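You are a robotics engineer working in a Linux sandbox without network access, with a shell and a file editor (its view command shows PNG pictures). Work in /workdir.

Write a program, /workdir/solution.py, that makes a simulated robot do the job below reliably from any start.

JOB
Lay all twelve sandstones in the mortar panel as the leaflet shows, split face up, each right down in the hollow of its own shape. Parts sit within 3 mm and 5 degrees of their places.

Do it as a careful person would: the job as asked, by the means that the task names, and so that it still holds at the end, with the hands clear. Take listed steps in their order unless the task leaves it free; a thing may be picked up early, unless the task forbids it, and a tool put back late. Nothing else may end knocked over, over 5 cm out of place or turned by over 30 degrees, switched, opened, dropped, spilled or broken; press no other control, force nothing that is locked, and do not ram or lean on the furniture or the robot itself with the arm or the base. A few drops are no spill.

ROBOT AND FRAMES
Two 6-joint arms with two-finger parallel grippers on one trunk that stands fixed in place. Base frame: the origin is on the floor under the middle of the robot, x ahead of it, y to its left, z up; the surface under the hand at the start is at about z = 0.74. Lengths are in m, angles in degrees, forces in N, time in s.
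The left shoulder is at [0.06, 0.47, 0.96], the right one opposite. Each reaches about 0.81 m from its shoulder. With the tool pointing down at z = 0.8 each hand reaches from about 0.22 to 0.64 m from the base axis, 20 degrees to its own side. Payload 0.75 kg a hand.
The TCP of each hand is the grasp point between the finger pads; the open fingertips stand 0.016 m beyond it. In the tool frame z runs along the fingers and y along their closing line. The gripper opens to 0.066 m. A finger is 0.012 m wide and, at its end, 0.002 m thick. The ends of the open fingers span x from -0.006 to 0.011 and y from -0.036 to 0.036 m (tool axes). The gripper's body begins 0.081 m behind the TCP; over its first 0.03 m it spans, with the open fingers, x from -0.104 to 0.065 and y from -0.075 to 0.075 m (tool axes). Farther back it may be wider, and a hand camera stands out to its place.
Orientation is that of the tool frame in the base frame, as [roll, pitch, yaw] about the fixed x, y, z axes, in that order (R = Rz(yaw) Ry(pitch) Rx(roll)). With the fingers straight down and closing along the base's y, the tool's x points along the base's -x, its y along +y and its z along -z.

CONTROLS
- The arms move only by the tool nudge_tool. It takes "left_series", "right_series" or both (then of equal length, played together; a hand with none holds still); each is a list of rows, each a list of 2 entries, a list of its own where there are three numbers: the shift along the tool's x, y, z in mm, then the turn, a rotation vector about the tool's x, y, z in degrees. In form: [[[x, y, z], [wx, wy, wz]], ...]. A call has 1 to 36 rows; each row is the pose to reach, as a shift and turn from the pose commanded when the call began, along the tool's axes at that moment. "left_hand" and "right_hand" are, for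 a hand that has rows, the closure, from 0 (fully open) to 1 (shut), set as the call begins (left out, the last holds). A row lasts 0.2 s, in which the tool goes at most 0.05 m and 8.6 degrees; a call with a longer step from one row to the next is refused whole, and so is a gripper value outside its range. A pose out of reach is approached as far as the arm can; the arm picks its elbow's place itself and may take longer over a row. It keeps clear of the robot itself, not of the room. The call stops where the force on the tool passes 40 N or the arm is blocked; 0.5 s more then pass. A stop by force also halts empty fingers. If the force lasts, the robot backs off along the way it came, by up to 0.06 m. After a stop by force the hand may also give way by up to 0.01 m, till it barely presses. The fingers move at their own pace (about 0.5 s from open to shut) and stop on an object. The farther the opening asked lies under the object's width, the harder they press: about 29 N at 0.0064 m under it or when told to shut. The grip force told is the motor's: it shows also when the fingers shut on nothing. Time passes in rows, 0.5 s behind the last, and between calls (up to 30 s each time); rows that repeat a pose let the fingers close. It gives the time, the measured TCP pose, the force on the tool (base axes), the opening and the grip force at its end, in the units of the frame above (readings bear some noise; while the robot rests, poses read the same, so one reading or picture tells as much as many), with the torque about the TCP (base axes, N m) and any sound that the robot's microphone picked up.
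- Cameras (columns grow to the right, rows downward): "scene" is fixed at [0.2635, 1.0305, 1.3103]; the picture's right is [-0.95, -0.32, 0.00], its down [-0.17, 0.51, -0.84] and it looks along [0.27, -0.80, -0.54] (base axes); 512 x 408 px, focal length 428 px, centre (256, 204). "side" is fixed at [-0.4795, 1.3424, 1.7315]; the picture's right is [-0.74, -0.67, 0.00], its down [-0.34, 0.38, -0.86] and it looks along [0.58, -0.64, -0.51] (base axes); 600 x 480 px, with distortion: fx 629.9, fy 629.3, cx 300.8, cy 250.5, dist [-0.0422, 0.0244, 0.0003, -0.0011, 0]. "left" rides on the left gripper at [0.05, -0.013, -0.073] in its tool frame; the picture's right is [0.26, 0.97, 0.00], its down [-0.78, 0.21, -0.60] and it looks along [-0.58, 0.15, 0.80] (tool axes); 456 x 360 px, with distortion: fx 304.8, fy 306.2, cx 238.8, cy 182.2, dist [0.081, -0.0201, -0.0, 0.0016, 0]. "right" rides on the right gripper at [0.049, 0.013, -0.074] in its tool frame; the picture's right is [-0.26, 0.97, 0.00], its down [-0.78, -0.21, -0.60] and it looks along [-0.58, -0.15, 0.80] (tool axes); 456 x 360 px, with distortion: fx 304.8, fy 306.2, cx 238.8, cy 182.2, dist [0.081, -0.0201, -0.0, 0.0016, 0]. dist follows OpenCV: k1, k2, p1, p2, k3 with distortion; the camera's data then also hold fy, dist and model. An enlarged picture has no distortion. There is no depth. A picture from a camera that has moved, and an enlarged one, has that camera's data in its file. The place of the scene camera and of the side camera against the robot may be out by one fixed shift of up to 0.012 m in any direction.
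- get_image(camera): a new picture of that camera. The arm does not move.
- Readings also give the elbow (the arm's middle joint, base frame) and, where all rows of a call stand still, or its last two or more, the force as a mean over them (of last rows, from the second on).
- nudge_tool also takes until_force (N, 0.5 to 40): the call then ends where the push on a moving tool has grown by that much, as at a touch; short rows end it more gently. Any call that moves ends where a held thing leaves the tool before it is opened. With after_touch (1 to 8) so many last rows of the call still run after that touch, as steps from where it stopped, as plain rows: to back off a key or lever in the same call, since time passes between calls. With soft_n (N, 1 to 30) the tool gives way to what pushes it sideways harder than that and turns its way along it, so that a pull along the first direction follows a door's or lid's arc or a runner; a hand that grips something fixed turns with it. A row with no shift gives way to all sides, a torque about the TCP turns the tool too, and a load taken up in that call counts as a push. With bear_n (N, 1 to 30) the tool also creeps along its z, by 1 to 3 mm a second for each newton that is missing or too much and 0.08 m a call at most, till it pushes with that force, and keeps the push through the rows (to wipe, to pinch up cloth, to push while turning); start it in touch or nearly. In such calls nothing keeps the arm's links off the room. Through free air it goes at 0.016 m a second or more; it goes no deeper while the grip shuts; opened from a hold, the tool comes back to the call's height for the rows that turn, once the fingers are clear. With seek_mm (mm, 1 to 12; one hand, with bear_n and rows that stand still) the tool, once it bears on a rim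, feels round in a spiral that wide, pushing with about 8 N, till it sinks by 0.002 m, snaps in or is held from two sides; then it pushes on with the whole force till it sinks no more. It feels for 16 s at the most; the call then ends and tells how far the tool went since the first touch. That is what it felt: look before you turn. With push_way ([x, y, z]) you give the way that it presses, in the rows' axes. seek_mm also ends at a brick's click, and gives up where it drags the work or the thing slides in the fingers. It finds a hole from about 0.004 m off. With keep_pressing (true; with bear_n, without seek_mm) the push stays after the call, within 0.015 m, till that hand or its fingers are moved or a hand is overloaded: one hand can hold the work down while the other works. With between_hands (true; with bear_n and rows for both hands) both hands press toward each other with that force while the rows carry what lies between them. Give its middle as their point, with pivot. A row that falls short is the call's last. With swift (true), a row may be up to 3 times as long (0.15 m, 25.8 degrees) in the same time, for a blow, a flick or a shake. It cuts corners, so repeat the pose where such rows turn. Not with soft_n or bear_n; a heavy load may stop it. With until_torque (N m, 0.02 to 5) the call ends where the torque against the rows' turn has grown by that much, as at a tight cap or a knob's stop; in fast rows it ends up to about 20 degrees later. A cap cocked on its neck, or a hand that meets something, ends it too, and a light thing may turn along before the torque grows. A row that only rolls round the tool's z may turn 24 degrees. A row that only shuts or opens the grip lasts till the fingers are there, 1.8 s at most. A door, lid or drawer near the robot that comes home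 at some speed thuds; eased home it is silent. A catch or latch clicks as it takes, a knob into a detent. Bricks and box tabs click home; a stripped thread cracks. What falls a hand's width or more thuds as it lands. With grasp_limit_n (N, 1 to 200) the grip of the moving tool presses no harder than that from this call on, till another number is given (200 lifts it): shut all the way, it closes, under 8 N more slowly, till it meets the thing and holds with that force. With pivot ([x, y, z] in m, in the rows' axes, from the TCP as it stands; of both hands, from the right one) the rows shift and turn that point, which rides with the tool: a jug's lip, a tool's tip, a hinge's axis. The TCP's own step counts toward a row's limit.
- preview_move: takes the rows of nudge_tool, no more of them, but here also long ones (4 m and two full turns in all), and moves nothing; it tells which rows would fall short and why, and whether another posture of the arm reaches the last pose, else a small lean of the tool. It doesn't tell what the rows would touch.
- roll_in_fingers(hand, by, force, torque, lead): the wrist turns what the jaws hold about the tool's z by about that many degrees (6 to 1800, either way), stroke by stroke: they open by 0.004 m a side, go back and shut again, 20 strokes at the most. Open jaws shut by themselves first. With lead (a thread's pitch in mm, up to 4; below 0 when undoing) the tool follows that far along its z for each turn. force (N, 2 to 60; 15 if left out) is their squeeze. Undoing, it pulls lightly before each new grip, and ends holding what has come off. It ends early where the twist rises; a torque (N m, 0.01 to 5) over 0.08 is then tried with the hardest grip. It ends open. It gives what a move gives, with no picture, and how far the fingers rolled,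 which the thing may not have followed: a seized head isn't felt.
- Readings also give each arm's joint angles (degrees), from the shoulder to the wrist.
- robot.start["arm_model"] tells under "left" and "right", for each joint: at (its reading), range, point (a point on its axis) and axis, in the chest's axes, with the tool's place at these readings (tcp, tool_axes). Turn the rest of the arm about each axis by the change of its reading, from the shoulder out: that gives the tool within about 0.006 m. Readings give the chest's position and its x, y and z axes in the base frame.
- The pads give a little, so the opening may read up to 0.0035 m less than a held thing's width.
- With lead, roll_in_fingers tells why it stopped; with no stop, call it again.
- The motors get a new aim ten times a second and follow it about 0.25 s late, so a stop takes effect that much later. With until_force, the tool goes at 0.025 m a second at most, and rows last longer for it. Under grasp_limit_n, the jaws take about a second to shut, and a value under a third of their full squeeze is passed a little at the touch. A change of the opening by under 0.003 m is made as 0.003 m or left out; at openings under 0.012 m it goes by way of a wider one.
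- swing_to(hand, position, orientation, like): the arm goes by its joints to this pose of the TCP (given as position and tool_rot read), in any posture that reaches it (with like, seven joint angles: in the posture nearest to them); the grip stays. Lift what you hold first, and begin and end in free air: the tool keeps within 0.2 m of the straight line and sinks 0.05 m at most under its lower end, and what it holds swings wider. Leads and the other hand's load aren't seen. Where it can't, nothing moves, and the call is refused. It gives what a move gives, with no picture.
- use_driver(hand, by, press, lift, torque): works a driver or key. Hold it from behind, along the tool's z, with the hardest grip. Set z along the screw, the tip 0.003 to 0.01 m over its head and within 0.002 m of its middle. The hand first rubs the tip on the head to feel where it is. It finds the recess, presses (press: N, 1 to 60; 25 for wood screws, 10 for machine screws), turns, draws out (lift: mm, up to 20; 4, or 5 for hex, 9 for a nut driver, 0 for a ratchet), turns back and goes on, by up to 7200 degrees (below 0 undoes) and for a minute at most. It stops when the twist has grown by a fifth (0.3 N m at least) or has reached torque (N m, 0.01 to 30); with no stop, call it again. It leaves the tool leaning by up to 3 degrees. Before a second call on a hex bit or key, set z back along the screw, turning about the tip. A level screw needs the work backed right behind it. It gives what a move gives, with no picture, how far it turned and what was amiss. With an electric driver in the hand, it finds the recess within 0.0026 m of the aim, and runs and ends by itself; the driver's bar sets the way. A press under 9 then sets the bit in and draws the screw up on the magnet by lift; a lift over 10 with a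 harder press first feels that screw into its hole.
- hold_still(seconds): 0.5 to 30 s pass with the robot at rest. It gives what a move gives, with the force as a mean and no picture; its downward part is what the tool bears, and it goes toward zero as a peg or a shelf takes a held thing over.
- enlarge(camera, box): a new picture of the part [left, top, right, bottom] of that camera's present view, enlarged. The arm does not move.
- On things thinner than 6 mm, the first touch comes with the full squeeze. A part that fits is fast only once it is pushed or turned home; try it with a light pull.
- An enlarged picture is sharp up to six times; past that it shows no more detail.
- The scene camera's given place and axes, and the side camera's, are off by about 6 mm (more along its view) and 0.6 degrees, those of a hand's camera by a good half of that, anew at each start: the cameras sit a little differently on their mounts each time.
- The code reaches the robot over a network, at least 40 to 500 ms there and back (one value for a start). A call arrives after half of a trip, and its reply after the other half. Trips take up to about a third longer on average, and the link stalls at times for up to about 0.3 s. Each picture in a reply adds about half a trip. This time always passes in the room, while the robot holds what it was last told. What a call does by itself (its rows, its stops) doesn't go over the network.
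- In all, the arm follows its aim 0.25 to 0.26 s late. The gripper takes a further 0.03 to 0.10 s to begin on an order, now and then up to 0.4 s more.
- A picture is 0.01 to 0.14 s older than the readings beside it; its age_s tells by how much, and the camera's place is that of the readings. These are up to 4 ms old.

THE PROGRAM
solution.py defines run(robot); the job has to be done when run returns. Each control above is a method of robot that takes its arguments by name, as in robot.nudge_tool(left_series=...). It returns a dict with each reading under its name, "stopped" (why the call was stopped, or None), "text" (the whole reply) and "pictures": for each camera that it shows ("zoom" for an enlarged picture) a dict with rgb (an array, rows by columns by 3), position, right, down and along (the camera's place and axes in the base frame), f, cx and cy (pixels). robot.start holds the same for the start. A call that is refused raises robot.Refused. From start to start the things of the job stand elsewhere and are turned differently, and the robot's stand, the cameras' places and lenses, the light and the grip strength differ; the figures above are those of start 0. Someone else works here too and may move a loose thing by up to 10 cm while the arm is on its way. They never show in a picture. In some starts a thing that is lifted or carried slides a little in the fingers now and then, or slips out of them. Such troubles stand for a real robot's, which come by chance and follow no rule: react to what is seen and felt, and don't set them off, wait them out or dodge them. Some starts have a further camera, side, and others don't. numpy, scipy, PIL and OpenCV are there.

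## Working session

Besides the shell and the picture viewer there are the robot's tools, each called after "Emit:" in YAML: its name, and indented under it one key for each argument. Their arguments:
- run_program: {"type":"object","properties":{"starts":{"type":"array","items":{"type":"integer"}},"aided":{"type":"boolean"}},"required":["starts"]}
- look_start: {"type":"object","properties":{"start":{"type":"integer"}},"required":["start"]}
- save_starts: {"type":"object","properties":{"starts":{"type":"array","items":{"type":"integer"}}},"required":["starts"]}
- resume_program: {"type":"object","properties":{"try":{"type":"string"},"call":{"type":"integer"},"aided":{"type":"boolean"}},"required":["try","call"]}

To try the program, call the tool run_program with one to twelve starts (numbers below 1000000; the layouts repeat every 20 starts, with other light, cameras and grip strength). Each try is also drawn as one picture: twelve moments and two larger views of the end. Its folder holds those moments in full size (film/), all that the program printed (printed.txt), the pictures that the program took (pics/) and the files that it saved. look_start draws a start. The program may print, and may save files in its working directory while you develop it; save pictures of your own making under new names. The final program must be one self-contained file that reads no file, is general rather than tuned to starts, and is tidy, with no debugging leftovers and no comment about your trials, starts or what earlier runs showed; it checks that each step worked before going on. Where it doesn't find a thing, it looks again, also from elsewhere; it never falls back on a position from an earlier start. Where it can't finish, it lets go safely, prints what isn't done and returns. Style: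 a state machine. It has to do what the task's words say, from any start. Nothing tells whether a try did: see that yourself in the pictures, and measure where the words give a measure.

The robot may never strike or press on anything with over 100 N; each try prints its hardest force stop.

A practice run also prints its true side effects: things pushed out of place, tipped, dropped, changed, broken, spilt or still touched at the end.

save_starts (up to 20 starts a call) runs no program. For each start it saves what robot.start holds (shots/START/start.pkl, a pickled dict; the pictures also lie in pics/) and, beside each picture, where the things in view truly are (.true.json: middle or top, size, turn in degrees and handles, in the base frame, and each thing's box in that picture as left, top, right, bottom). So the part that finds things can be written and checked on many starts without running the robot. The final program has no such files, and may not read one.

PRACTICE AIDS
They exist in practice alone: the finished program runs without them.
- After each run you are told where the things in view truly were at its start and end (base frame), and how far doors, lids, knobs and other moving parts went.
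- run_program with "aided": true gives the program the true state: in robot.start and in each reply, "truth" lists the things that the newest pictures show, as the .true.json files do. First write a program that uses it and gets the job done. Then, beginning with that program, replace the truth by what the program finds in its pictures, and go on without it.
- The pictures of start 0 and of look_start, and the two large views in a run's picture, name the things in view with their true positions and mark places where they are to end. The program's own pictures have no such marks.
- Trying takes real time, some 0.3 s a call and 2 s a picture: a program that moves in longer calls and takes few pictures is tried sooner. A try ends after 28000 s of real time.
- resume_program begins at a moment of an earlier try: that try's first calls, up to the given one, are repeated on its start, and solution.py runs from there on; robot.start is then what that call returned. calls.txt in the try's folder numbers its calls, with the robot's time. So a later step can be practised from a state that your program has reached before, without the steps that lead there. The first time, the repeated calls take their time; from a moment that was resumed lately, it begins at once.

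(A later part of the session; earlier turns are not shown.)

View /workdir/view/a.png

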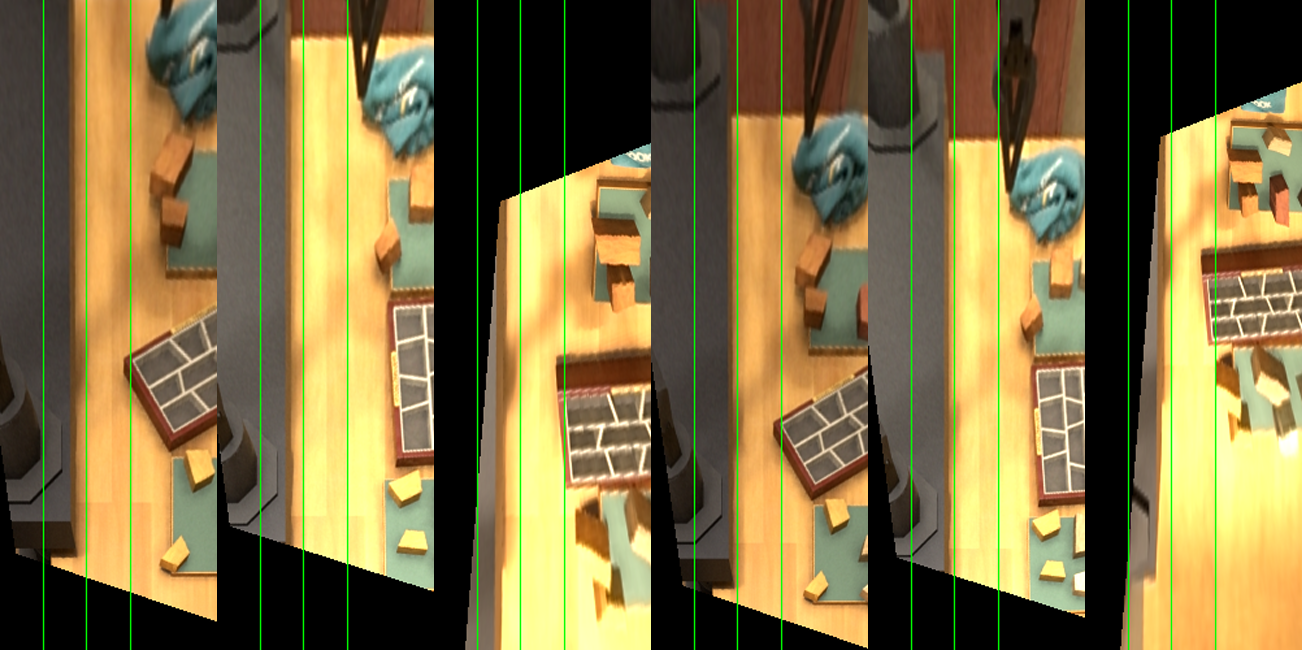

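```bash
cd /workdir; ls -la . src dev runs; cat src/a_geometry.py
```

```text
.:
total 44
drwxr-xr-x  9 agent agent 4096 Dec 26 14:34 .
drwxr-xr-x 22 root  root  4096 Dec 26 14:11 ..
drwxr-xr-x  3 agent agent 4096 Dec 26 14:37 dev
drwxr-xr-x  2 agent agent 4096 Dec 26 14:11 pics
drwxr-xr-x  8 agent agent 4096 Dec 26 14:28 runs
drwxr-xr-x 22 agent agent 4096 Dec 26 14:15 shots
-rw-r--r--  1 agent agent 6899 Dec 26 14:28 solution.py
drwxr-xr-x  2 agent agent 4096 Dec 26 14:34 src
drwxr-xr-x  3 agent agent 4096 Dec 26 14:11 start0
drwxr-xr-x  2 agent agent 4096 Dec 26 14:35 view

dev:
total 80
drwxr-xr-x 3 agent agent 4096 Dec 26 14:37 .
drwxr-xr-x 9 agent agent 4096 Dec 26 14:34 ..
drwxr-xr-x 2 agent agent 4096 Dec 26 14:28 __pycache__
-rw-r--r-- 1 agent agent 4573 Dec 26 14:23 fitpanel0.py
-rw-r--r-- 1 agent agent  826 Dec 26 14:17 grid.py
-rw-r--r-- 1 agent agent 2135 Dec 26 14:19 kin.py
-rw-r--r-- 1 agent agent  963 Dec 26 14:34 lib.py
-rw-r--r-- 1 agent agent  745 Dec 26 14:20 logrob.py
-rwxr-xr-x 1 agent agent  115 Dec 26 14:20 mk.sh
-rw-r--r-- 1 agent agent  727 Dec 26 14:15 mont.py
-rw-r--r-- 1 agent agent 1053 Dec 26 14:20 p2.py
-rw-r--r-- 1 agent agent 1619 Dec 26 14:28 p3.py
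-rw-r--r-- 1 agent agent 2971 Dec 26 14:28 probe_lib.py
-rw-r--r-- 1 agent agent 1455 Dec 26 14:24 reach.py
-rw-r--r-- 1 agent agent 1360 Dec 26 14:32 section.py
-rw-r--r-- 1 agent agent 2584 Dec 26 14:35 t_cal.py
-rw-r--r-- 1 agent agent 1786 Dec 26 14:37 t_misc.py
-rw-r--r-- 1 agent agent 1198 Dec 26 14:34 t_panel.py
-rw-r--r-- 1 agent agent  453 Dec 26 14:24 truth.py

runs:
total 32
drwxr-xr-x 8 agent agent 4096 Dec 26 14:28 .
drwxr-xr-x 9 agent agent 4096 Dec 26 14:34 ..
drwxr-xr-x 4 agent agent 4096 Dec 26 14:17 002_start2
drwxr-xr-x 4 agent agent 4096 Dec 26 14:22 003_start2
drwxr-xr-x 4 agent agent 4096 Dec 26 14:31 004_start0
drwxr-xr-x 4 agent agent 4096 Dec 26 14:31 004_start11
drwxr-xr-x 4 agent agent 4096 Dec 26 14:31 004_start2
drwxr-xr-x 4 agent agent 4096 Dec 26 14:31 004_start7

src:
total 36
drwxr-xr-x 2 agent agent  4096 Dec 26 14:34 .
drwxr-xr-x 9 agent agent  4096 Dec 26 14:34 ..
-rw-r--r-- 1 agent agent  8492 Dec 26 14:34 a_geometry.py
-rw-r--r-- 1 agent agent  2642 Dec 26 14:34 b_kinematics.py
-rw-r--r-- 1 agent agent 10207 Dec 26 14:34 c_vision.py
"""Lay twelve sandstones in the mortar panel, in the order and places of the leaflet.

Panel and stones are located by fitting their drawings to the edges in the pictures.  The
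panel is also the target on which the arms and hand cameras are calibrated.  A state machine
(class Job) fetches, lays and checks one stone after the other.
Lengths are in m and angles in degrees unless a name says otherwise; poses are 4x4 matrices.
"""
import cv2
import numpy as np
from scipy.ndimage import gaussian_filter1d
from scipy.optimize import least_squares
from scipy.spatial.transform import Rotation

# ---------------------------------------------------------------------------------------------
# Poses
# ---------------------------------------------------------------------------------------------

X, Y, Z = np.eye(3)
inv, norm = np.linalg.inv, np.linalg.norm


def pose(R=None, p=(0.0, 0.0, 0.0)):
    T = np.eye(4)
    if R is not None:
        T[:3, :3] = R
    T[:3, 3] = p
    return T


def shift(x=0.0, y=0.0, z=0.0):
    return pose(p=(x, y, z))


def rot(axis, angle):
    return cv2.Rodrigues(np.radians(angle) * axis)[0]


def turn(axis, angle):
    return pose(rot(axis, angle))


def twist_pose(v):
    """Pose of a rotation vector (rad) followed by a shift."""
    return pose(cv2.Rodrigues(np.asarray(v[:3], float))[0], v[3:])


def pose_twist(T):
    return np.r_[Rotation.from_matrix(T[:3, :3]).as_rotvec(), T[:3, 3]]


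def apply(T, points):
    return np.asarray(points) @ T[:3, :3].T + T[:3, 3]


def unit(v):
    return v / np.maximum(norm(v, axis=-1, keepdims=True), 1e-12)


def wrap(angle):
    return (angle + 180.0) % 360.0 - 180.0


def yaw_of(T):
    return np.degrees(np.arctan2(T[1, 0] - T[0, 1], T[0, 0] + T[1, 1]))


def tilt_of(T):
    return np.degrees(np.arccos(np.clip(T[2, 2], -1.0, 1.0)))


def flat(x, y, z, yaw):
    return pose(rot(Z, yaw), (x, y, z))


def levelled(T, z=None):
    return flat(T[0, 3], T[1, 3], T[2, 3] if z is None else z, yaw_of(T))


def weights(turn_deg, shift_m):
    """Information matrix of a pose, from the spread of its turns and shifts."""
    spread = np.r_[np.radians(np.broadcast_to(turn_deg, 3)), np.broadcast_to(shift_m, 3)]
    return np.diag(spread ** -2.0)


def inward_normals(outline):
    along = unit(np.roll(outline, -1, 0) - outline)
    return np.c_[-along[:, 1], along[:, 0]]


def inset(outline, by):
    """Convex, counter-clockwise outline with every side moved inward."""
    n = inward_normals(outline)
    m = np.roll(n, 1, 0)
    return outline + by * (n + m) / (1.0 + (n * m).sum(1))[:, None]


def at_height(outline, z):
    return np.c_[outline, np.full(len(outline), z)]


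def rectangle(half_x, half_y):
    return np.array([[-half_x, -half_y], [half_x, -half_y], [half_x, half_y], [-half_x, half_y]])


# ---------------------------------------------------------------------------------------------
# The panel and its stones, as the leaflet draws them
# ---------------------------------------------------------------------------------------------
# Panel frame: origin in the middle of the plane of the mortar ribs, label on the -y side.
# Stone frame: origin in the centre of the underside, axes as the panel's once it is laid.

TABLE_Z = 0.74
BOARD_HEIGHT = 0.012
PANEL_HEIGHT = 0.026
RIB_Z = TABLE_Z + PANEL_HEIGHT
HOLLOW_DEPTH = 0.012
PANEL_OUTLINE = rectangle(0.176, 0.1025)
FIELD = rectangle(0.162, 0.0885)
HALF_RIB, HALF_JOINT = 0.003, 0.006
BED_JOINTS_MM = (88.5, 29.5, -20.5, -88.5)
CROSS_JOINTS_MM = (  # per row: x of each joint at the row's upper and lower side
    ((-71.6, -84.2), (-14.8, 2.9), (106.4, 90.2)),
    ((-100.9, -85.1), (22.0, 6.2), (69.1, 87.3)),
    ((-52.4, -69.4), (-4.2, 10.3), (94.2, 82.0)))
LEAFLET_ROWS = (  # steps 2 to 4: colour and thickness (mm) of each stone
    (("brown", 26), ("yellow", 24), ("beige", 25), ("orange", 26)),
    (("beige", 25), ("red", 26), ("yellow", 24), ("cream", 25)),
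    (("orange", 24), ("cream", 25), ("brown", 26), ("yellow", 24)))
SPLIT_RELIEF = 0.002  # the rim of a split face lies about so far under its highest point


class Edges:
    """Points along the straight edges of a drawing, with the edges' directions."""

    def __init__(self):
        self.points, self.along = np.zeros((0, 3)), np.zeros((0, 3))
        self.faces, self.kind = np.zeros((0, 2, 3)), np.zeros(0, int)

    def add(self, a, b, faces, kind, spacing):
        """faces: the outward normals of the two faces that meet in the edge."""
        count = max(2, int(round(norm(b - a) / spacing)))
        t = (np.arange(count)[:, None] + 0.75) / (count + 0.5)
        self.points = np.r_[self.points, a + t * (b - a)]
        self.along = np.r_[self.along, np.tile(unit(b - a), (count, 1))]
        self.faces = np.r_[self.faces, np.tile(faces, (count, 1, 1))]
        self.kind = np.r_[self.kind, np.full(count, kind)]


RIB_EDGE, FRAME_EDGE, TOP_EDGE, FOOT_EDGE, CORNER_EDGE = range(5)


class Prism:
    """Upright convex body over an outline."""

    def __init__(self, outline, low, high):
        self.outline = outline
        self.foot, self.top = at_height(outline, low), at_height(outline, high)
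        self.corners = np.r_[self.foot, self.top]
        self.sides = -at_height(inward_normals(outline), 0.0)
        self.planes = np.r_[self.sides, [Z, -Z]]
        self.offsets = np.r_[(self.sides * self.foot).sum(1), high, -low]

    def distance(self, T, points):
        """About how far the points lie outside the body at pose T (negative: inside)."""
        return (apply(inv(T), points) @ self.planes.T - self.offsets).max(-1)

    def hides(self, T, eye, points, margin):
        """Which points the body at pose T hides from the eye."""
        to_body = inv(T)
        eye = apply(to_body, eye)
        rate = (apply(to_body, points) - eye) @ self.planes.T
        rate[abs(rate) < 1e-9] = 1e-9
        t = (self.offsets + margin - self.planes @ eye) / rate
        enter = np.where(rate < 0, t, 0.0).max(1)
        leave = np.where(rate > 0, t, 1.0).min(1)
        return enter < np.minimum(leave, 1.0)


class Stone(Prism):
    def __init__(self, row, column, cell, colour, thickness):
        outline = inset(cell, HALF_JOINT)
        moments = cv2.moments(np.float32(outline * 1000))
        centre = np.array([moments["m10"], moments["m01"]]) / moments["m00"] / 1000
        self.row, self.colour, self.thickness = row, colour, thickness
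        self.name = f"{colour} stone (row {row + 1}, place {column + 1})"
        self.height = thickness - SPLIT_RELIEF
        super().__init__(outline - centre, 0.0, self.height)
        self.seat = shift(*centre, -HOLLOW_DEPTH)
        self.hollow = inset(cell, HALF_RIB)
        self.width = np.ptp(outline[:, 1])
        self.mid_y = (self.outline[:, 1].min() + self.outline[:, 1].max()) / 2
        self.radius = norm(self.outline, axis=1).max()
        self.edges = Edges()
        for k, side in enumerate(self.sides):
            n = (k + 1) % 4
            self.edges.add(self.top[k], self.top[n], (side, Z), TOP_EDGE, 0.005)
            self.edges.add(self.foot[k], self.foot[n], (side, -Z), FOOT_EDGE, 0.005)
            self.edges.add(self.foot[n], self.top[n], (side, self.sides[n]), CORNER_EDGE, 0.005)


def draw_stones():
    stones = []
    for row, (joints, kinds) in enumerate(zip(CROSS_JOINTS_MM, LEAFLET_ROWS)):
        upper, lower = BED_JOINTS_MM[row:row + 2]
        ends = [(FIELD[0, 0] * 1000,) * 2, *joints, (FIELD[1, 0] * 1000,) * 2]
        for column, (colour, thickness) in enumerate(kinds):
            left, right = ends[column:column + 2]
            cell = [[left[1], lower], [right[1], lower], [right[0], upper], [left[0], upper]]
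            stones.append(Stone(row, column, np.array(cell) / 1000, colour, thickness / 1000))
    return stones


STONES = draw_stones()


class Panel(Prism):
    def __init__(self):
        super().__init__(PANEL_OUTLINE, -PANEL_HEIGHT, 0.0)
        self.edges = Edges()
        for stone in STONES:
            rim = at_height(stone.hollow, 0.0)
            for k, wall in enumerate(at_height(inward_normals(stone.hollow), 0.0)):
                self.edges.add(rim[k], rim[(k + 1) % 4], (wall, Z), RIB_EDGE, 0.008)
        border = at_height(inset(FIELD, -0.0008), 0.0)
        for k, side in enumerate(self.sides):
            n = (k + 1) % 4
            self.edges.add(border[n], border[k], (Z, Z), RIB_EDGE, 0.008)
            self.edges.add(self.top[k], self.top[n], (side, Z), FRAME_EDGE, 0.008)


PANEL = Panel()
```

```bash
cd /workdir; cat src/b_kinematics.py; cat src/c_vision.py
```

```text
# ---------------------------------------------------------------------------------------------
# Kinematics
# ---------------------------------------------------------------------------------------------
# Joint vectors hold the six joints that move, signed as on the right arm.

SHOULDER = {"left": np.array([0.06, 0.47, 0.96]), "right": np.array([0.06, -0.47, 0.96])}
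UPPER_ARM, FOREARM, HAND = np.array([0.06, 0.0, 0.3]), 0.3, 0.2
JOINT_SIGNS = {"left": np.array([-1, 1, 1, -1, 1, -1]), "right": np.ones(6)}
JOINT_LOW = np.array([-120.0, -60.0, 16.0, -120.0, 12.0, -170.0])
JOINT_HIGH = np.array([120.0, 68.5, 150.0, 120.0, 123.0, 170.0])
HAND_TO_TOOL = np.array([[0.0, 0.0, 1.0], [0.0, 1.0, 0.0], [-1.0, 0.0, 0.0]])
FINGERS_DOWN = pose(np.diag([-1.0, 1.0, -1.0]))
FINGERTIP = 0.016
FULL_OPENING = 0.066


def chain(side, q):
    """Tool pose, and a point on and the direction of every joint's axis."""
    R1 = rot(Z, q[0])
    R2 = R1 @ rot(Y, q[1])
    R3 = R2 @ rot(Y, q[2] - 90.0)
    R4 = R3 @ rot(X, q[3])
    R5 = R4 @ rot(Y, q[4])
    elbow = SHOULDER[side] + R2 @ UPPER_ARM
    wrist = elbow + FOREARM * R3[:, 0]
    tool = pose(R5 @ rot(X, q[5]) @ HAND_TO_TOOL, wrist + HAND * R5[:, 0])
    points = np.array([SHOULDER[side], SHOULDER[side], elbow, wrist, wrist, wrist])
    return tool, points, np.array([Z, R1[:, 1], R1[:, 1], R3[:, 0], R4[:, 1], R5[:, 0]])


def forward(side, q):
    return chain(side, q)[0]


def inverse(side, T):
    """Joints, elbow up, for a tool pose; None if the arm is too short."""
    wrist = T[:3, 3] - HAND * T[:3, 2] - SHOULDER[side]
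    upper, reach = norm(UPPER_ARM), norm(wrist)
    if not 0.1 < reach < upper + FOREARM:
        return None
    crank = np.arctan2(UPPER_ARM[0], UPPER_ARM[2])
    rise = np.arccos((upper ** 2 + reach ** 2 - FOREARM ** 2) / (2 * upper * reach))
    bend = np.arccos((reach ** 2 - upper ** 2 - FOREARM ** 2) / (2 * upper * FOREARM))
    q = np.degrees([np.arctan2(wrist[1], wrist[0]),
                    np.arctan2(norm(wrist[:2]), wrist[2]) - rise - crank, bend + crank])
    M = (rot(Z, q[0]) @ rot(Y, q[1] + q[2] - 90.0)).T @ T[:3, :3] @ HAND_TO_TOOL.T
    return np.r_[q, np.degrees([np.arctan2(M[1, 0], -M[2, 0]), np.arccos(np.clip(M[0, 0], -1, 1)),
                                np.arctan2(M[0, 1], M[0, 2])])]


def within_limits(q, margin=0.0):
    return q is not None and (q > JOINT_LOW + margin).all() and (q < JOINT_HIGH - margin).all()


def hand_pose(point, yaw=0.0, pitch=0.0):
    """Fingers down, camera looking toward yaw; with pitch the fingers lean that way too."""
    return pose(rot(Z, yaw) @ rot(Y, -pitch), point) @ FINGERS_DOWN


# ---------------------------------------------------------------------------------------------
# Pictures, and fitting a drawing to them
# ---------------------------------------------------------------------------------------------

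class View:
    """An undistorted picture with the pose of its camera."""

    def __init__(self, picture):
        self.rgb = np.asarray(picture["rgb"])
        self.log = np.log(self.rgb.astype(np.float32) + 12.0)
        self.f = float(picture["f"])
        self.centre = np.array([picture["cx"], picture["cy"]], float)
        axes = np.c_[picture["right"], picture["down"], picture["along"]]
        self.told = pose(Rotation.from_matrix(axes).as_matrix(), picture["position"])
        self.camera = self.told
        self.clear = np.ones(self.rgb.shape[:2], np.uint8)

    @property
    def eye(self):
        return self.camera[:3, 3]

    def project(self, points):
        c = apply(inv(self.camera), points)
        return self.centre + self.f * c[..., :2] / np.maximum(c[..., 2:], 1e-3)

    def sample(self, image, pixels):
        pixels = np.float32(pixels)
        grid = pixels.reshape(-1, pixels.shape[-2], 2)
        values = cv2.remap(image, grid, None, cv2.INTER_LINEAR, borderMode=cv2.BORDER_REPLICATE)
        return values.reshape(pixels.shape[:-1] + image.shape[2:])

    def shows(self, pixels, border=2):
        """Which pixels lie in the picture and are not behind the fingers."""
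        height, width = self.clear.shape
        column, row = np.rint(np.clip(pixels, -1, 1e4)).astype(int).T
        inside = (column >= border) & (column < width - border) & (row >= border) & (row < height - border)
        return inside & (self.clear[np.clip(row, 0, height - 1), np.clip(column, 0, width - 1)] > 0)

    def from_above(self, corner, size, z, cell):
        """The plane at height z as a map (rows along y), and where that map is known."""
        plane = np.array([[cell, 0, corner[0]], [0, cell, corner[1]], [0, 0, z], [0, 0, 1]])
        lens = np.array([[self.f, 0, self.centre[0]], [0, self.f, self.centre[1]], [0, 0, 1]])
        H = lens @ inv(self.camera)[:3] @ plane
        shape = tuple(int(round(s / cell)) for s in size)
        flags = cv2.INTER_LINEAR | cv2.WARP_INVERSE_MAP
        fine = H @ np.array([[0.5, 0, -0.25], [0, 0.5, -0.25], [0, 0, 1]])
        image = cv2.warpPerspective(self.log, fine, (2 * shape[0], 2 * shape[1]), flags=flags,
                                    borderMode=cv2.BORDER_REPLICATE)
        known = cv2.warpPerspective(self.clear, H, shape, flags=flags) > 0
        columns, rows = np.meshgrid(np.arange(shape[0]), np.arange(shape[1]))
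        ahead = H[2, 0] * columns + H[2, 1] * rows + H[2, 2] > 0.01
        return cv2.resize(image, shape, interpolation=cv2.INTER_AREA), known & ahead


EDGE_CONTRAST = np.array([0.10, 0.06, 0.022, 0.022, 0.022])  # per kind: what counts as a clear edge
EDGE_SPREAD = np.array([0.2, 0.4, 0.6, 0.4, 0.3]) / 1000     # per kind: how true it runs


def colour_change(d):
    """Size of a change of log colour; changes of hue count more than those of brightness."""
    grey = d.mean(-1, keepdims=True)
    return np.sqrt(grey[..., 0] ** 2 + 4.0 * ((d - grey) ** 2).sum(-1))


class EdgeSearch:
    """The edges in a picture that lie near a body's drawn edges."""

    def __init__(self, body, T, view, reach, hidden_by):
        edges = body.edges
        points = apply(T, edges.points)
        facing = np.einsum("nfk,nk->nf", edges.faces @ T[:3, :3].T, unit(view.eye - points))
        pixels = view.project(points)
        seen = (facing.max(1) > 0.12) & view.shows(pixels)
        seen &= (edges.kind != FRAME_EDGE) | (facing[:, 0] < 0)
        for other, other_pose in hidden_by:
            seen &= ~other.hides(other_pose, view.eye, points, 0.002)
        along = view.project(points + 0.001 * edges.along @ T[:3, :3].T) - pixels
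        scale = view.f / norm(points - view.eye, axis=1)
        seen &= norm(along, axis=1) > 0.0002 * scale
        self.view, self.count = view, int(seen.sum())
        self.points, self.kind = edges.points[seen], edges.kind[seen]
        self.pixels, self.scale = pixels[seen], scale[seen]
        self.outline = facing[seen].min(1) < 0
        along = along[seen]
        self.normal = unit(np.c_[-along[:, 1], along[:, 0]])
        self.floor = np.hypot(0.35, EDGE_SPREAD[self.kind] * self.scale)
        if self.count:
            self.find(along, reach)

    def find(self, along, reach):
        """Keep the three clearest changes of colour across each point of the drawing."""
        half = int(np.clip(reach * np.median(self.scale), 3, 40) * 2) + 8
        steps = np.arange(-half, half + 1) * 0.5
        across = self.pixels[:, None] + steps[None, :, None] * self.normal[:, None]
        profile = np.mean([self.view.sample(self.view.log, across + mm * along[:, None])
                           for mm in (-1.6, -0.8, 0.0, 0.8, 1.6)], axis=0)
        sharp = 5.0 * gaussian_filter1d(profile, 1.8, axis=1, order=1, mode="nearest")
        soft = 5.0 * gaussian_filter1d(profile, 7.0, axis=1, order=1, mode="nearest")
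        strength = np.minimum(colour_change(sharp - soft), colour_change(sharp))
        ribs = self.kind == RIB_EDGE
        strength[ribs] = np.maximum(sharp[ribs, :, 2], 0.0)
        left, mid, right = strength[:, :-2], strength[:, 1:-1], strength[:, 2:]
        peaks = np.where((mid >= left) & (mid > right), mid, 0.0)
        peaks[:, :4] = peaks[:, -4:] = 0.0
        best = np.argsort(-peaks, axis=1)[:, :3]
        a, b, c, height = (np.take_along_axis(v, best, 1) for v in (left, mid, right, peaks))
        self.offsets = steps[best + 1] + 0.25 * np.clip((c - a) / np.maximum(2 * b - a - c, 1e-6), -1, 1)
        contrast = np.maximum(EDGE_CONTRAST[self.kind][:, None], 0.3 * height[:, :1])
        self.clarity = height ** 2 / (height ** 2 + contrast ** 2)

    def pull(self, T, blur):
        """Normal equations that draw the body toward the edges, and each point's support."""
        M = inv(self.view.camera) @ T
        c = apply(M, self.points)
        depth = np.maximum(c[:, 2:], 0.01)
        pixels = self.view.centre + self.view.f * c[:, :2] / depth
        miss = self.offsets - ((pixels - self.pixels) * self.normal).sum(1)[:, None]
        spread = np.hypot(self.floor, blur * self.scale)
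        likely = self.clarity * np.exp(-0.5 * (miss / (1.5 * spread[:, None])) ** 2)
        share = likely / (likely.sum(1, keepdims=True) + 0.15)
        push = np.c_[self.normal, -(self.normal * c[:, :2] / depth).sum(1)] * self.view.f / depth
        push = push @ M[:3, :3]
        J = np.c_[np.cross(self.points, push), push] / (2.0 * spread[:, None])
        return (J.T * share.sum(1)) @ J, J.T @ ((share * miss).sum(1) / (2.0 * spread)), likely.max(1)


class Fit:
    """A body's pose as fitted to the edges in some views, starting from and held near a guess.

    support: the share of the drawn edges in view that the pictures confirm;
    seen: how many points of the drawing were in view; info: how sure the pictures are of the pose.
    """

    def __init__(self, body, views, guess, hold, reaches, hidden_by=(), start=None):
        self.body, self.pose = body, guess if start is None else start
        self.support, self.seen, self.info = 0.0, 0, np.zeros((6, 6))
        for stage, reach in enumerate(reaches):
            searches = [EdgeSearch(body, self.pose, view, reach, hidden_by) for view in views]
            self.searches = [s for s in searches if s.count]
            self.seen = sum(s.count for s in self.searches)
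            if self.seen < 8:
                self.support = 0.0
                return
            last = stage == len(reaches) - 1
            for blur in reach * np.array([0.25, 0.15, 0.0, 0.0] if last else [0.45, 0.35, 0.25, 0.15]):
                pulls = [s.pull(self.pose, blur) for s in self.searches]
                self.info = sum(p[0] for p in pulls)
                force = sum(p[1] for p in pulls) - hold @ pose_twist(inv(guess) @ self.pose)
                self.pose = self.pose @ twist_pose(np.linalg.solve(self.info + hold, force))
            self.supports = np.concatenate([p[2] for p in pulls])
            self.support = float(self.supports.mean())


def strongest(score, count, apart):
    """Rows and columns of the highest peaks of a map."""
    peaks = (score >= cv2.dilate(score, np.ones((apart, apart), np.uint8))) & (score > 0)
    rows, columns = np.nonzero(peaks)
    order = np.argsort(-score[rows, columns])[:count]
    return list(zip(rows[order], columns[order]))


def search_panel(view, hidden_by=(), near=None):
    """Look for the pattern of the ribs anywhere on the table, or round a pose; the best Fit."""
    cell, radius = 0.003, 0.21
    middle, half = ((0.5, 0.1), np.array([0.5, 0.7])) if near is None else (near[:2, 3], np.full(2, 0.33))
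    image, known = view.from_above(middle - half, 2 * half, RIB_Z, cell)
    blue = image[..., 2]
    ridges = np.minimum(cv2.morphologyEx(blue, cv2.MORPH_TOPHAT, np.ones((5, 5), np.uint8)), 0.4)
    ridges = cv2.GaussianBlur(ridges * known, (0, 0), 1.0)
    n = int(radius / cell)
    found = []
    for yaw in np.arange(0.0, 360.0, 4.0) if near is None else yaw_of(near) + np.arange(-12.0, 13.0, 3.0):
        ribs, field = np.zeros((2, 2 * n + 1, 2 * n + 1), np.float32)

        def corners(outline):
            return np.int32(np.rint(outline @ rot(Z, yaw)[:2, :2].T / cell) + n)

        cv2.polylines(ribs, [corners(inset(s.hollow, -HALF_RIB)) for s in STONES], True, 1.0, 2)
        cv2.fillConvexPoly(field, corners(PANEL_OUTLINE), 1.0)
        score = cv2.matchTemplate(ridges, ribs / ribs.sum() - field / field.sum(), cv2.TM_CCORR)
        for row, column in strongest(score, 2, 9):
            x, y = middle - half + (np.array([column, row]) + n) * cell
            found.append((score[row, column], flat(x, y, RIB_Z, yaw)))
    found.sort(key=lambda item: -item[0])
    fits = [Fit(PANEL, [view], T, weights(6.0, 0.03), (0.02, 0.014, 0.009, 0.005, 0.003),
                [(body, T @ place) for body, place in hidden_by]) for _, T in found[:6]]
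    return max(fits, key=lambda fit: fit.support * min(fit.seen, 200), default=None)
```

```bash
cd /workdir; for f in dev/lib.py dev/logrob.py dev/truth.py dev/probe_lib.py dev/mk.sh dev/p3.py dev/t_cal.py dev/t_panel.py; do echo "#### $f"; cat $f; done
```

```text
#### dev/lib.py
import glob
for _f in sorted(glob.glob('/workdir/src/*.py')): exec(compile(open(_f).read(),_f,'exec'))
import sys; sys.path.insert(0,'/workdir/dev')
from logrob import load
from truth import truth,sid
from grid import grid
np.set_printoptions(suppress=True,linewidth=200,precision=2)
def told_tool(r,side): return pose(Rotation.from_euler('xyz',r[side+'_tool_rot'],degrees=True).as_matrix(),r[side+'_position'])
def drawfit(im,view,body,T,col=(0,255,0)):
    for u in view.project(apply(T,body.edges.points)):
        if abs(u).max()<1e4: cv2.circle(im,(int(u[0]*16),int(u[1]*16)),10,col,-1,cv2.LINE_AA,4)
    return im
def drawsupport(im,fit,k=0):
    o=0
    for i,s in enumerate(fit.searches):
        if i==k:
            for u,w in zip(s.view.project(apply(fit.pose,s.points)),fit.supports[o:o+s.count]):
                cv2.circle(im,(int(u[0]*16),int(u[1]*16)),16,(0,int(255*min(1,w*1.3)),int(255*(1-w))),-1,cv2.LINE_AA,4)
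        o+=s.count
    return im
#### dev/logrob.py
import pickle,time,sys
import numpy as np
class Logged:
    """Development wrapper: keeps every call and its reply."""
    def __init__(s,robot):
        s.__dict__.update(r=robot,start=robot.start,Refused=robot.Refused,f=open('log.pkl','wb'),n=0,tag='')
        pickle.dump(('start',{},robot.start,'',0),s.f)
    def __getattr__(s,name):
        fn=getattr(s.r,name)
        def call(**k):
            t=time.time();r=fn(**k);s.n+=1
            pickle.dump((name,k,r,s.tag,time.time()-t),s.f);s.f.flush()
            return r
        return call
def load(path):
    out=[]
    with open(path+'/log.pkl','rb') as f:
        while True:
            try: out.append(pickle.load(f))
            except (EOFError,pickle.UnpicklingError): return out
#### dev/truth.py
import json,pickle,glob,numpy as np
SIZES=[(77,47),(72,47),(106,47),(58,47),(63,38),(107,38),(65,38),(79,38),(96,56),(65,56),(84,56),(67,56)]
def sid(t): return SIZES.index((round(t['size'][0]*1000),round(t['size'][1]*1000)))
def truth(i):
    out={}
    for f in glob.glob(f'/workdir/shots/{i}/pics/*.true.json'):
        for t in json.load(open(f))['things']:
            out[sid(t) if t['name'].endswith('sandstone') else t['name']]=t
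    return out
#### dev/probe_lib.py
import sys; sys.path.insert(0,'/workdir/dev')
from truth import truth,sid
LIM=np.array([[-170,170],[-100,67],[14,175],[-170,170],[-100,122],[-170,170]])
def okq(q): return q is not None and (q>LIM[:,0]).all() and (q<LIM[:,1]).all()
class Arm:
    def __init__(s,rb,side):
        s.rb=rb;s.side=side;s.r=rb.start;s.cmd=down(rb.start[side+'_position']);s.q=ik(side,s.cmd)
    @property
    def T(s): return read_pose(s.r,s.side)
    def rows(s,Ts,hand=None,**k):
        for i in range(0,len(Ts),36):
            rows=[]
            for T in Ts[i:i+36]:
                D=np.linalg.inv(s.cmd)@T
                rows.append([(D[:3,3]*1000).tolist(),Rot.from_matrix(D[:3,:3]).as_rotvec(degrees=True).tolist()])
            if hand is not None: k[s.side+'_hand']=hand
            s.rb.__dict__['tag']=(s.side,ik(s.side,T))
            s.r=s.rb.nudge_tool(**{s.side+'_series':rows},**k);s.cmd=T.copy()
        s.q=ik(s.side,s.cmd)
    def goq(s,q,hold=1,step=.04,turn=8,**k):
        n=1
        while True:
            Ts=[fk(s.side,s.q+(q-s.q)*i/n) for i in range(n+1)]
            if all(np.linalg.norm(a[:3,3]-b[:3,3])<step and Rot.from_matrix(a[:3,:3].T@b[:3,:3]).magnitude()<np.radians(turn) for a,b in zip(Ts,Ts[1:])): break
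            n+=1
        s.rows(Ts[1:]+[Ts[-1]]*hold,**k)
    def go(s,T,**k): s.goq(ik(s.side,T),**k)
    def line(s,T,step=.01,hold=1,**k):
        D=np.linalg.inv(s.cmd)@T;rv=Rot.from_matrix(D[:3,:3]).as_rotvec()
        n=int(max(1,np.ceil(np.linalg.norm(D[:3,3])/step),np.ceil(np.linalg.norm(rv)/.12)))
        s.rows([s.cmd@pose(Rot.from_rotvec(rv*min(i+1,n)/n).as_matrix(),D[:3,3]*min(i+1,n)/n) for i in range(n+hold)],**k)
    def swing(s,T):
        s.rb.__dict__['tag']=(s.side,ik(s.side,T))
        s.r=s.rb.swing_to(hand=s.side,position=T[:3,3].tolist(),orientation=Rot.from_matrix(T[:3,:3]).as_euler('xyz',degrees=True).tolist());s.cmd=T.copy();s.q=ik(s.side,T)
    def pic(s,box=(0,0,456,360),tag=''):
        s.rb.__dict__['tag']=(s.side,tag)
        return s.rb.enlarge(camera=s.side,box=list(box))
    def rep(s,tag=''):
        T=s.T;e=(T[:3,3]-s.cmd[:3,3])*1000
        q=np.delete(s.r[s.side+'_joint angles'],2)
        print(tag,s.side,'t',s.r['t'],'q',s.q.round(1),'e',e.round(1),'dq',(q-s.q).round(2),'F',s.r[s.side+'_contact_force'],'op',s.r[s.side+'_opening'],s.r['stopped'],[ (k,v) for k,v in s.r.items() if 'reach' in k or 'sound' in k or 'hear' in k])
def lookat(side,target,yaw,pitch,dist):
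    T=down((0,0,0),yaw,pitch);sg=1 if side=='left' else -1
    T[:3,3]=np.array(target)-T[:3,:3]@(np.array([.05,-.013*sg,-.073])+dist*np.array([-.5,.13*sg,.856]))
    return T
def which(robot):
    for i in range(20):
        import pickle
        s=pickle.load(open(f'/workdir/shots/{i}/start.pkl','rb'))
        if np.allclose(s['left_position'],robot.start['left_position'],atol=.002) and np.allclose(s['right_position'],robot.start['right_position'],atol=.002): return i
np.set_printoptions(suppress=True,linewidth=200)
#### dev/mk.sh
#!/bin/bash
cd /workdir; (sed '/^if __name__/,$d' dev/kin.py; cat dev/logrob.py dev/probe_lib.py $1) > solution.py
#### dev/p3.py
def run(robot):
    t0=time.time();i0=which(robot);tr=truth(i0);rng=np.random.default_rng(i0)
    rb=Logged(robot);A={s:Arm(rb,s) for s in('left','right')}
    park={'left':down((.33,.45,1.0)),'right':down((.33,-.45,1.0))}
    for s in A: A[s].swing(park[s]);A[s].rep('park')
    pc=np.array(tr['mortar panel']['centre'])
    for s,a in A.items():
        n=0
        for tries in range(5000):
            if n>=14: break
            T=lookat(s,pc+np.r_[rng.uniform(-.05,.05,2),0],rng.uniform(-180,180),rng.uniform(-30,25),rng.uniform(.2,.55))
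            q=ik(s,T)
            if not okq(q) or not .86<T[2,3]<1.05 or T[0,3]<.28 or T[0,3]>.6 or q[4]<25 or q[2]>125: continue
            n+=1;a.goq(q,hand=float(n%5==0));a.rep('cal');a.pic(tag='cal')
        for k in range(12):
            c=tr[k]['centre']
            if (c[1]>.15)!=(s=='left'): continue
            for tries in range(5000):
                T=lookat(s,c,rng.uniform(-180,180),rng.uniform(-30,10),rng.uniform(.17,.22)+tries*2e-5);q=ik(s,T)
                if okq(q) and T[2,3]>.86 and T[0,3]>.28 and T[0,3]<.62 and q[4]>25: break
            a.goq(q,hand=0.);a.rep('stone');a.pic((110,40,340,222),tag=k)
        for pit,yaw,hand in((-25,0,0.),(-25,0,1.),(-10,70,0.)):
            c=(.52,.52,.76) if s=='left' else (.52,-.19,.76)
            for tries in range(5000):
                T=lookat(s,c,yaw+rng.uniform(-1,1)*tries*.1,pit+tries*.01,.4);q=ik(s,T)
                if okq(q) and T[0,3]>.25: break
            a.goq(q,hand=hand,hold=3);a.rep('over');a.pic(tag='over')
        a.go(park[s],hand=0.);a.rep('park')
    print('real',time.time()-t0)
#### dev/t_cal.py
from lib import *
import pickle
obs=pickle.load(open('/workdir/view/calobs.pkl','rb'))
def gravity(side,q):
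    T,P,A=chain(side,q);hand=P[3]+0.1*A[5]
    m=[((P[1]+P[2])/2,0.8,2),((P[2]+P[3])/2,0.8,3),(hand,1.0,6)]
    return np.array([sum(np.cross(c-P[j],-Z*w*9.81)@A[j] for c,w,n in m if j<n) for j in range(6)])
for s,O in obs.items():
    for o in O:
        side=o['side'];T=told_tool(o['r'],side);o['mount']=inv(T)@o['told']
        o['q']=np.delete(o['r'][side+'_joint angles'],2)*JOINT_SIGNS[side]
        o['qi']=inverse(side,o['told']@inv(O[0 if side=='left' else -1].get('mount',o['mount'])))
        o['tau']=gravity(side,o['q']);o['dq']=o['q']-o['qc']*JOINT_SIGNS[side]
for side in('left','right'):
    ms=np.array([pose_twist(o['mount']) for O in obs.values() for o in O if o['side']==side]);print(side,np.round(ms.mean(0),5).tolist(),ms.std(0)*1000)
    MM=twist_pose(ms.mean(0))
    for O in obs.values():
        for o in O:
            if o['side']==side:o['mount']=MM
def run(use,verbose=True):
  tot=[]
  for s,O in obs.items():
    tp=truth(s)['mortar panel'];TP=flat(*tp['centre'][:2],RIB_Z,tp['yaw'])
    for side in('left','right'):
        oo=[o for o in O if o['side']==side and o['sup']>.45]
        sig=np.r_[[3]*6,[.003]*3,[.01]*3,[.004]*3,[.004]*3,[.5,.5,1],[.5]*6]*1.
        m=np.r_[[1]*6,[1]*6,['base' in use]*3,['tilt' in use]*3,['flex' in use]*3,['play' in use]*6]*1.
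        def pred(x,o):
            x=x*m*sig;dq=x[:6].copy();dq[[1,2,4]]+=x[18:21]*o['tau'][[1,2,4]]
            dq+=x[21:27]*np.tanh((o['dq']-[0,1.2,.4,0,0,0])/np.array([.15,.5,.5,.15,.2,.3]))
            T=forward(side,o['q']+dq);S=shift(*SHOULDER[side])
            return S@twist_pose(np.r_[x[15:18],x[12:15]])@inv(S)@T@o['mount']@twist_pose(np.r_[x[9:12],x[6:9]])
        def err(x,o):
            C=TP@flat(*x[27:29]/1000,0,x[29]*.3)@inv(o['M'])
            return pose_twist(inv(pred(x[:27],o)@inv(o['mount']))@C@inv(o['mount']))
        def f(x):
            return np.r_[np.concatenate([err(x,o)/np.r_[[.003]*3,[.001]*3] for o in oo]),x]
        r=least_squares(f,np.zeros(30),loss='soft_l1');e=np.array([err(r.x,o) for o in oo]);x=r.x[:27]*m*sig
        tot.append(e)
        if verbose: print(s,side,'rms deg',np.degrees(e[:,:3].std(0)),'mm',e[:,3:].std(0)*1000,'dq',x[:6],'cam',x[6:9]*1000,np.degrees(x[9:12]),'base',x[12:15]*1000,'flex',x[18:21],'play',x[21:27])
  e=np.concatenate(tot);print(use,np.degrees(e[:,:3].std(0)),e[:,3:].std(0)*1000)
run([],False);run(['base'],False);run(['flex'],False);run(['play'],False);run(['flex','base'],False);run(['flex','play'])
#### dev/t_panel.py
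from lib import *
import time,pickle
ims=[];out={}
for s in (2,7,11,0):
    tp=truth(s)['mortar panel'];TP=flat(*tp['centre'][:2],RIB_Z,tp['yaw']);obs=[]
    for name,k,r,tag,_ in load(f'/workdir/runs/004_start{s}'):
        if name=='nudge_tool': last=r;qc=tag[1]
        if name=='enlarge' and tag[1]=='cal':
            v=View(r['pictures']['zoom']);side=tag[0]
            dark=cv2.GaussianBlur(v.rgb.max(2),(0,0),2)<30
            v.clear=np.uint8(cv2.dilate(np.uint8(cv2.morphologyEx(np.uint8(dark),cv2.MORPH_OPEN,np.ones((9,9)))),np.ones((9,9)))==0)
            t=time.time();f=search_panel(v,near=TP);t=time.time()-t
            d=pose_twist(inv(TP)@f.pose)
            #print(s,side,'sup %.2f seen %d t %.2f'%(f.support,f.seen,t),np.degrees(d[:3]),d[3:]*1000)
            obs.append(dict(side=side,M=inv(v.camera)@f.pose,info=f.info,sup=f.support,seen=f.seen,told=v.told,r=last,qc=qc))
            if s==7: ims.append(drawsupport(v.rgb[...,::-1].copy(),f))
    out[s]=obs;print(s,np.array([o['sup'] for o in obs]),t)
pickle.dump(out,open('/workdir/view/calobs.pkl','wb'))
grid(ims[:8]+ims[14:22],'/workdir/view/a.png',4,.85)
print([(np.ptp(s.outline[:,0])*1000).round(1) for s in STONES])
```

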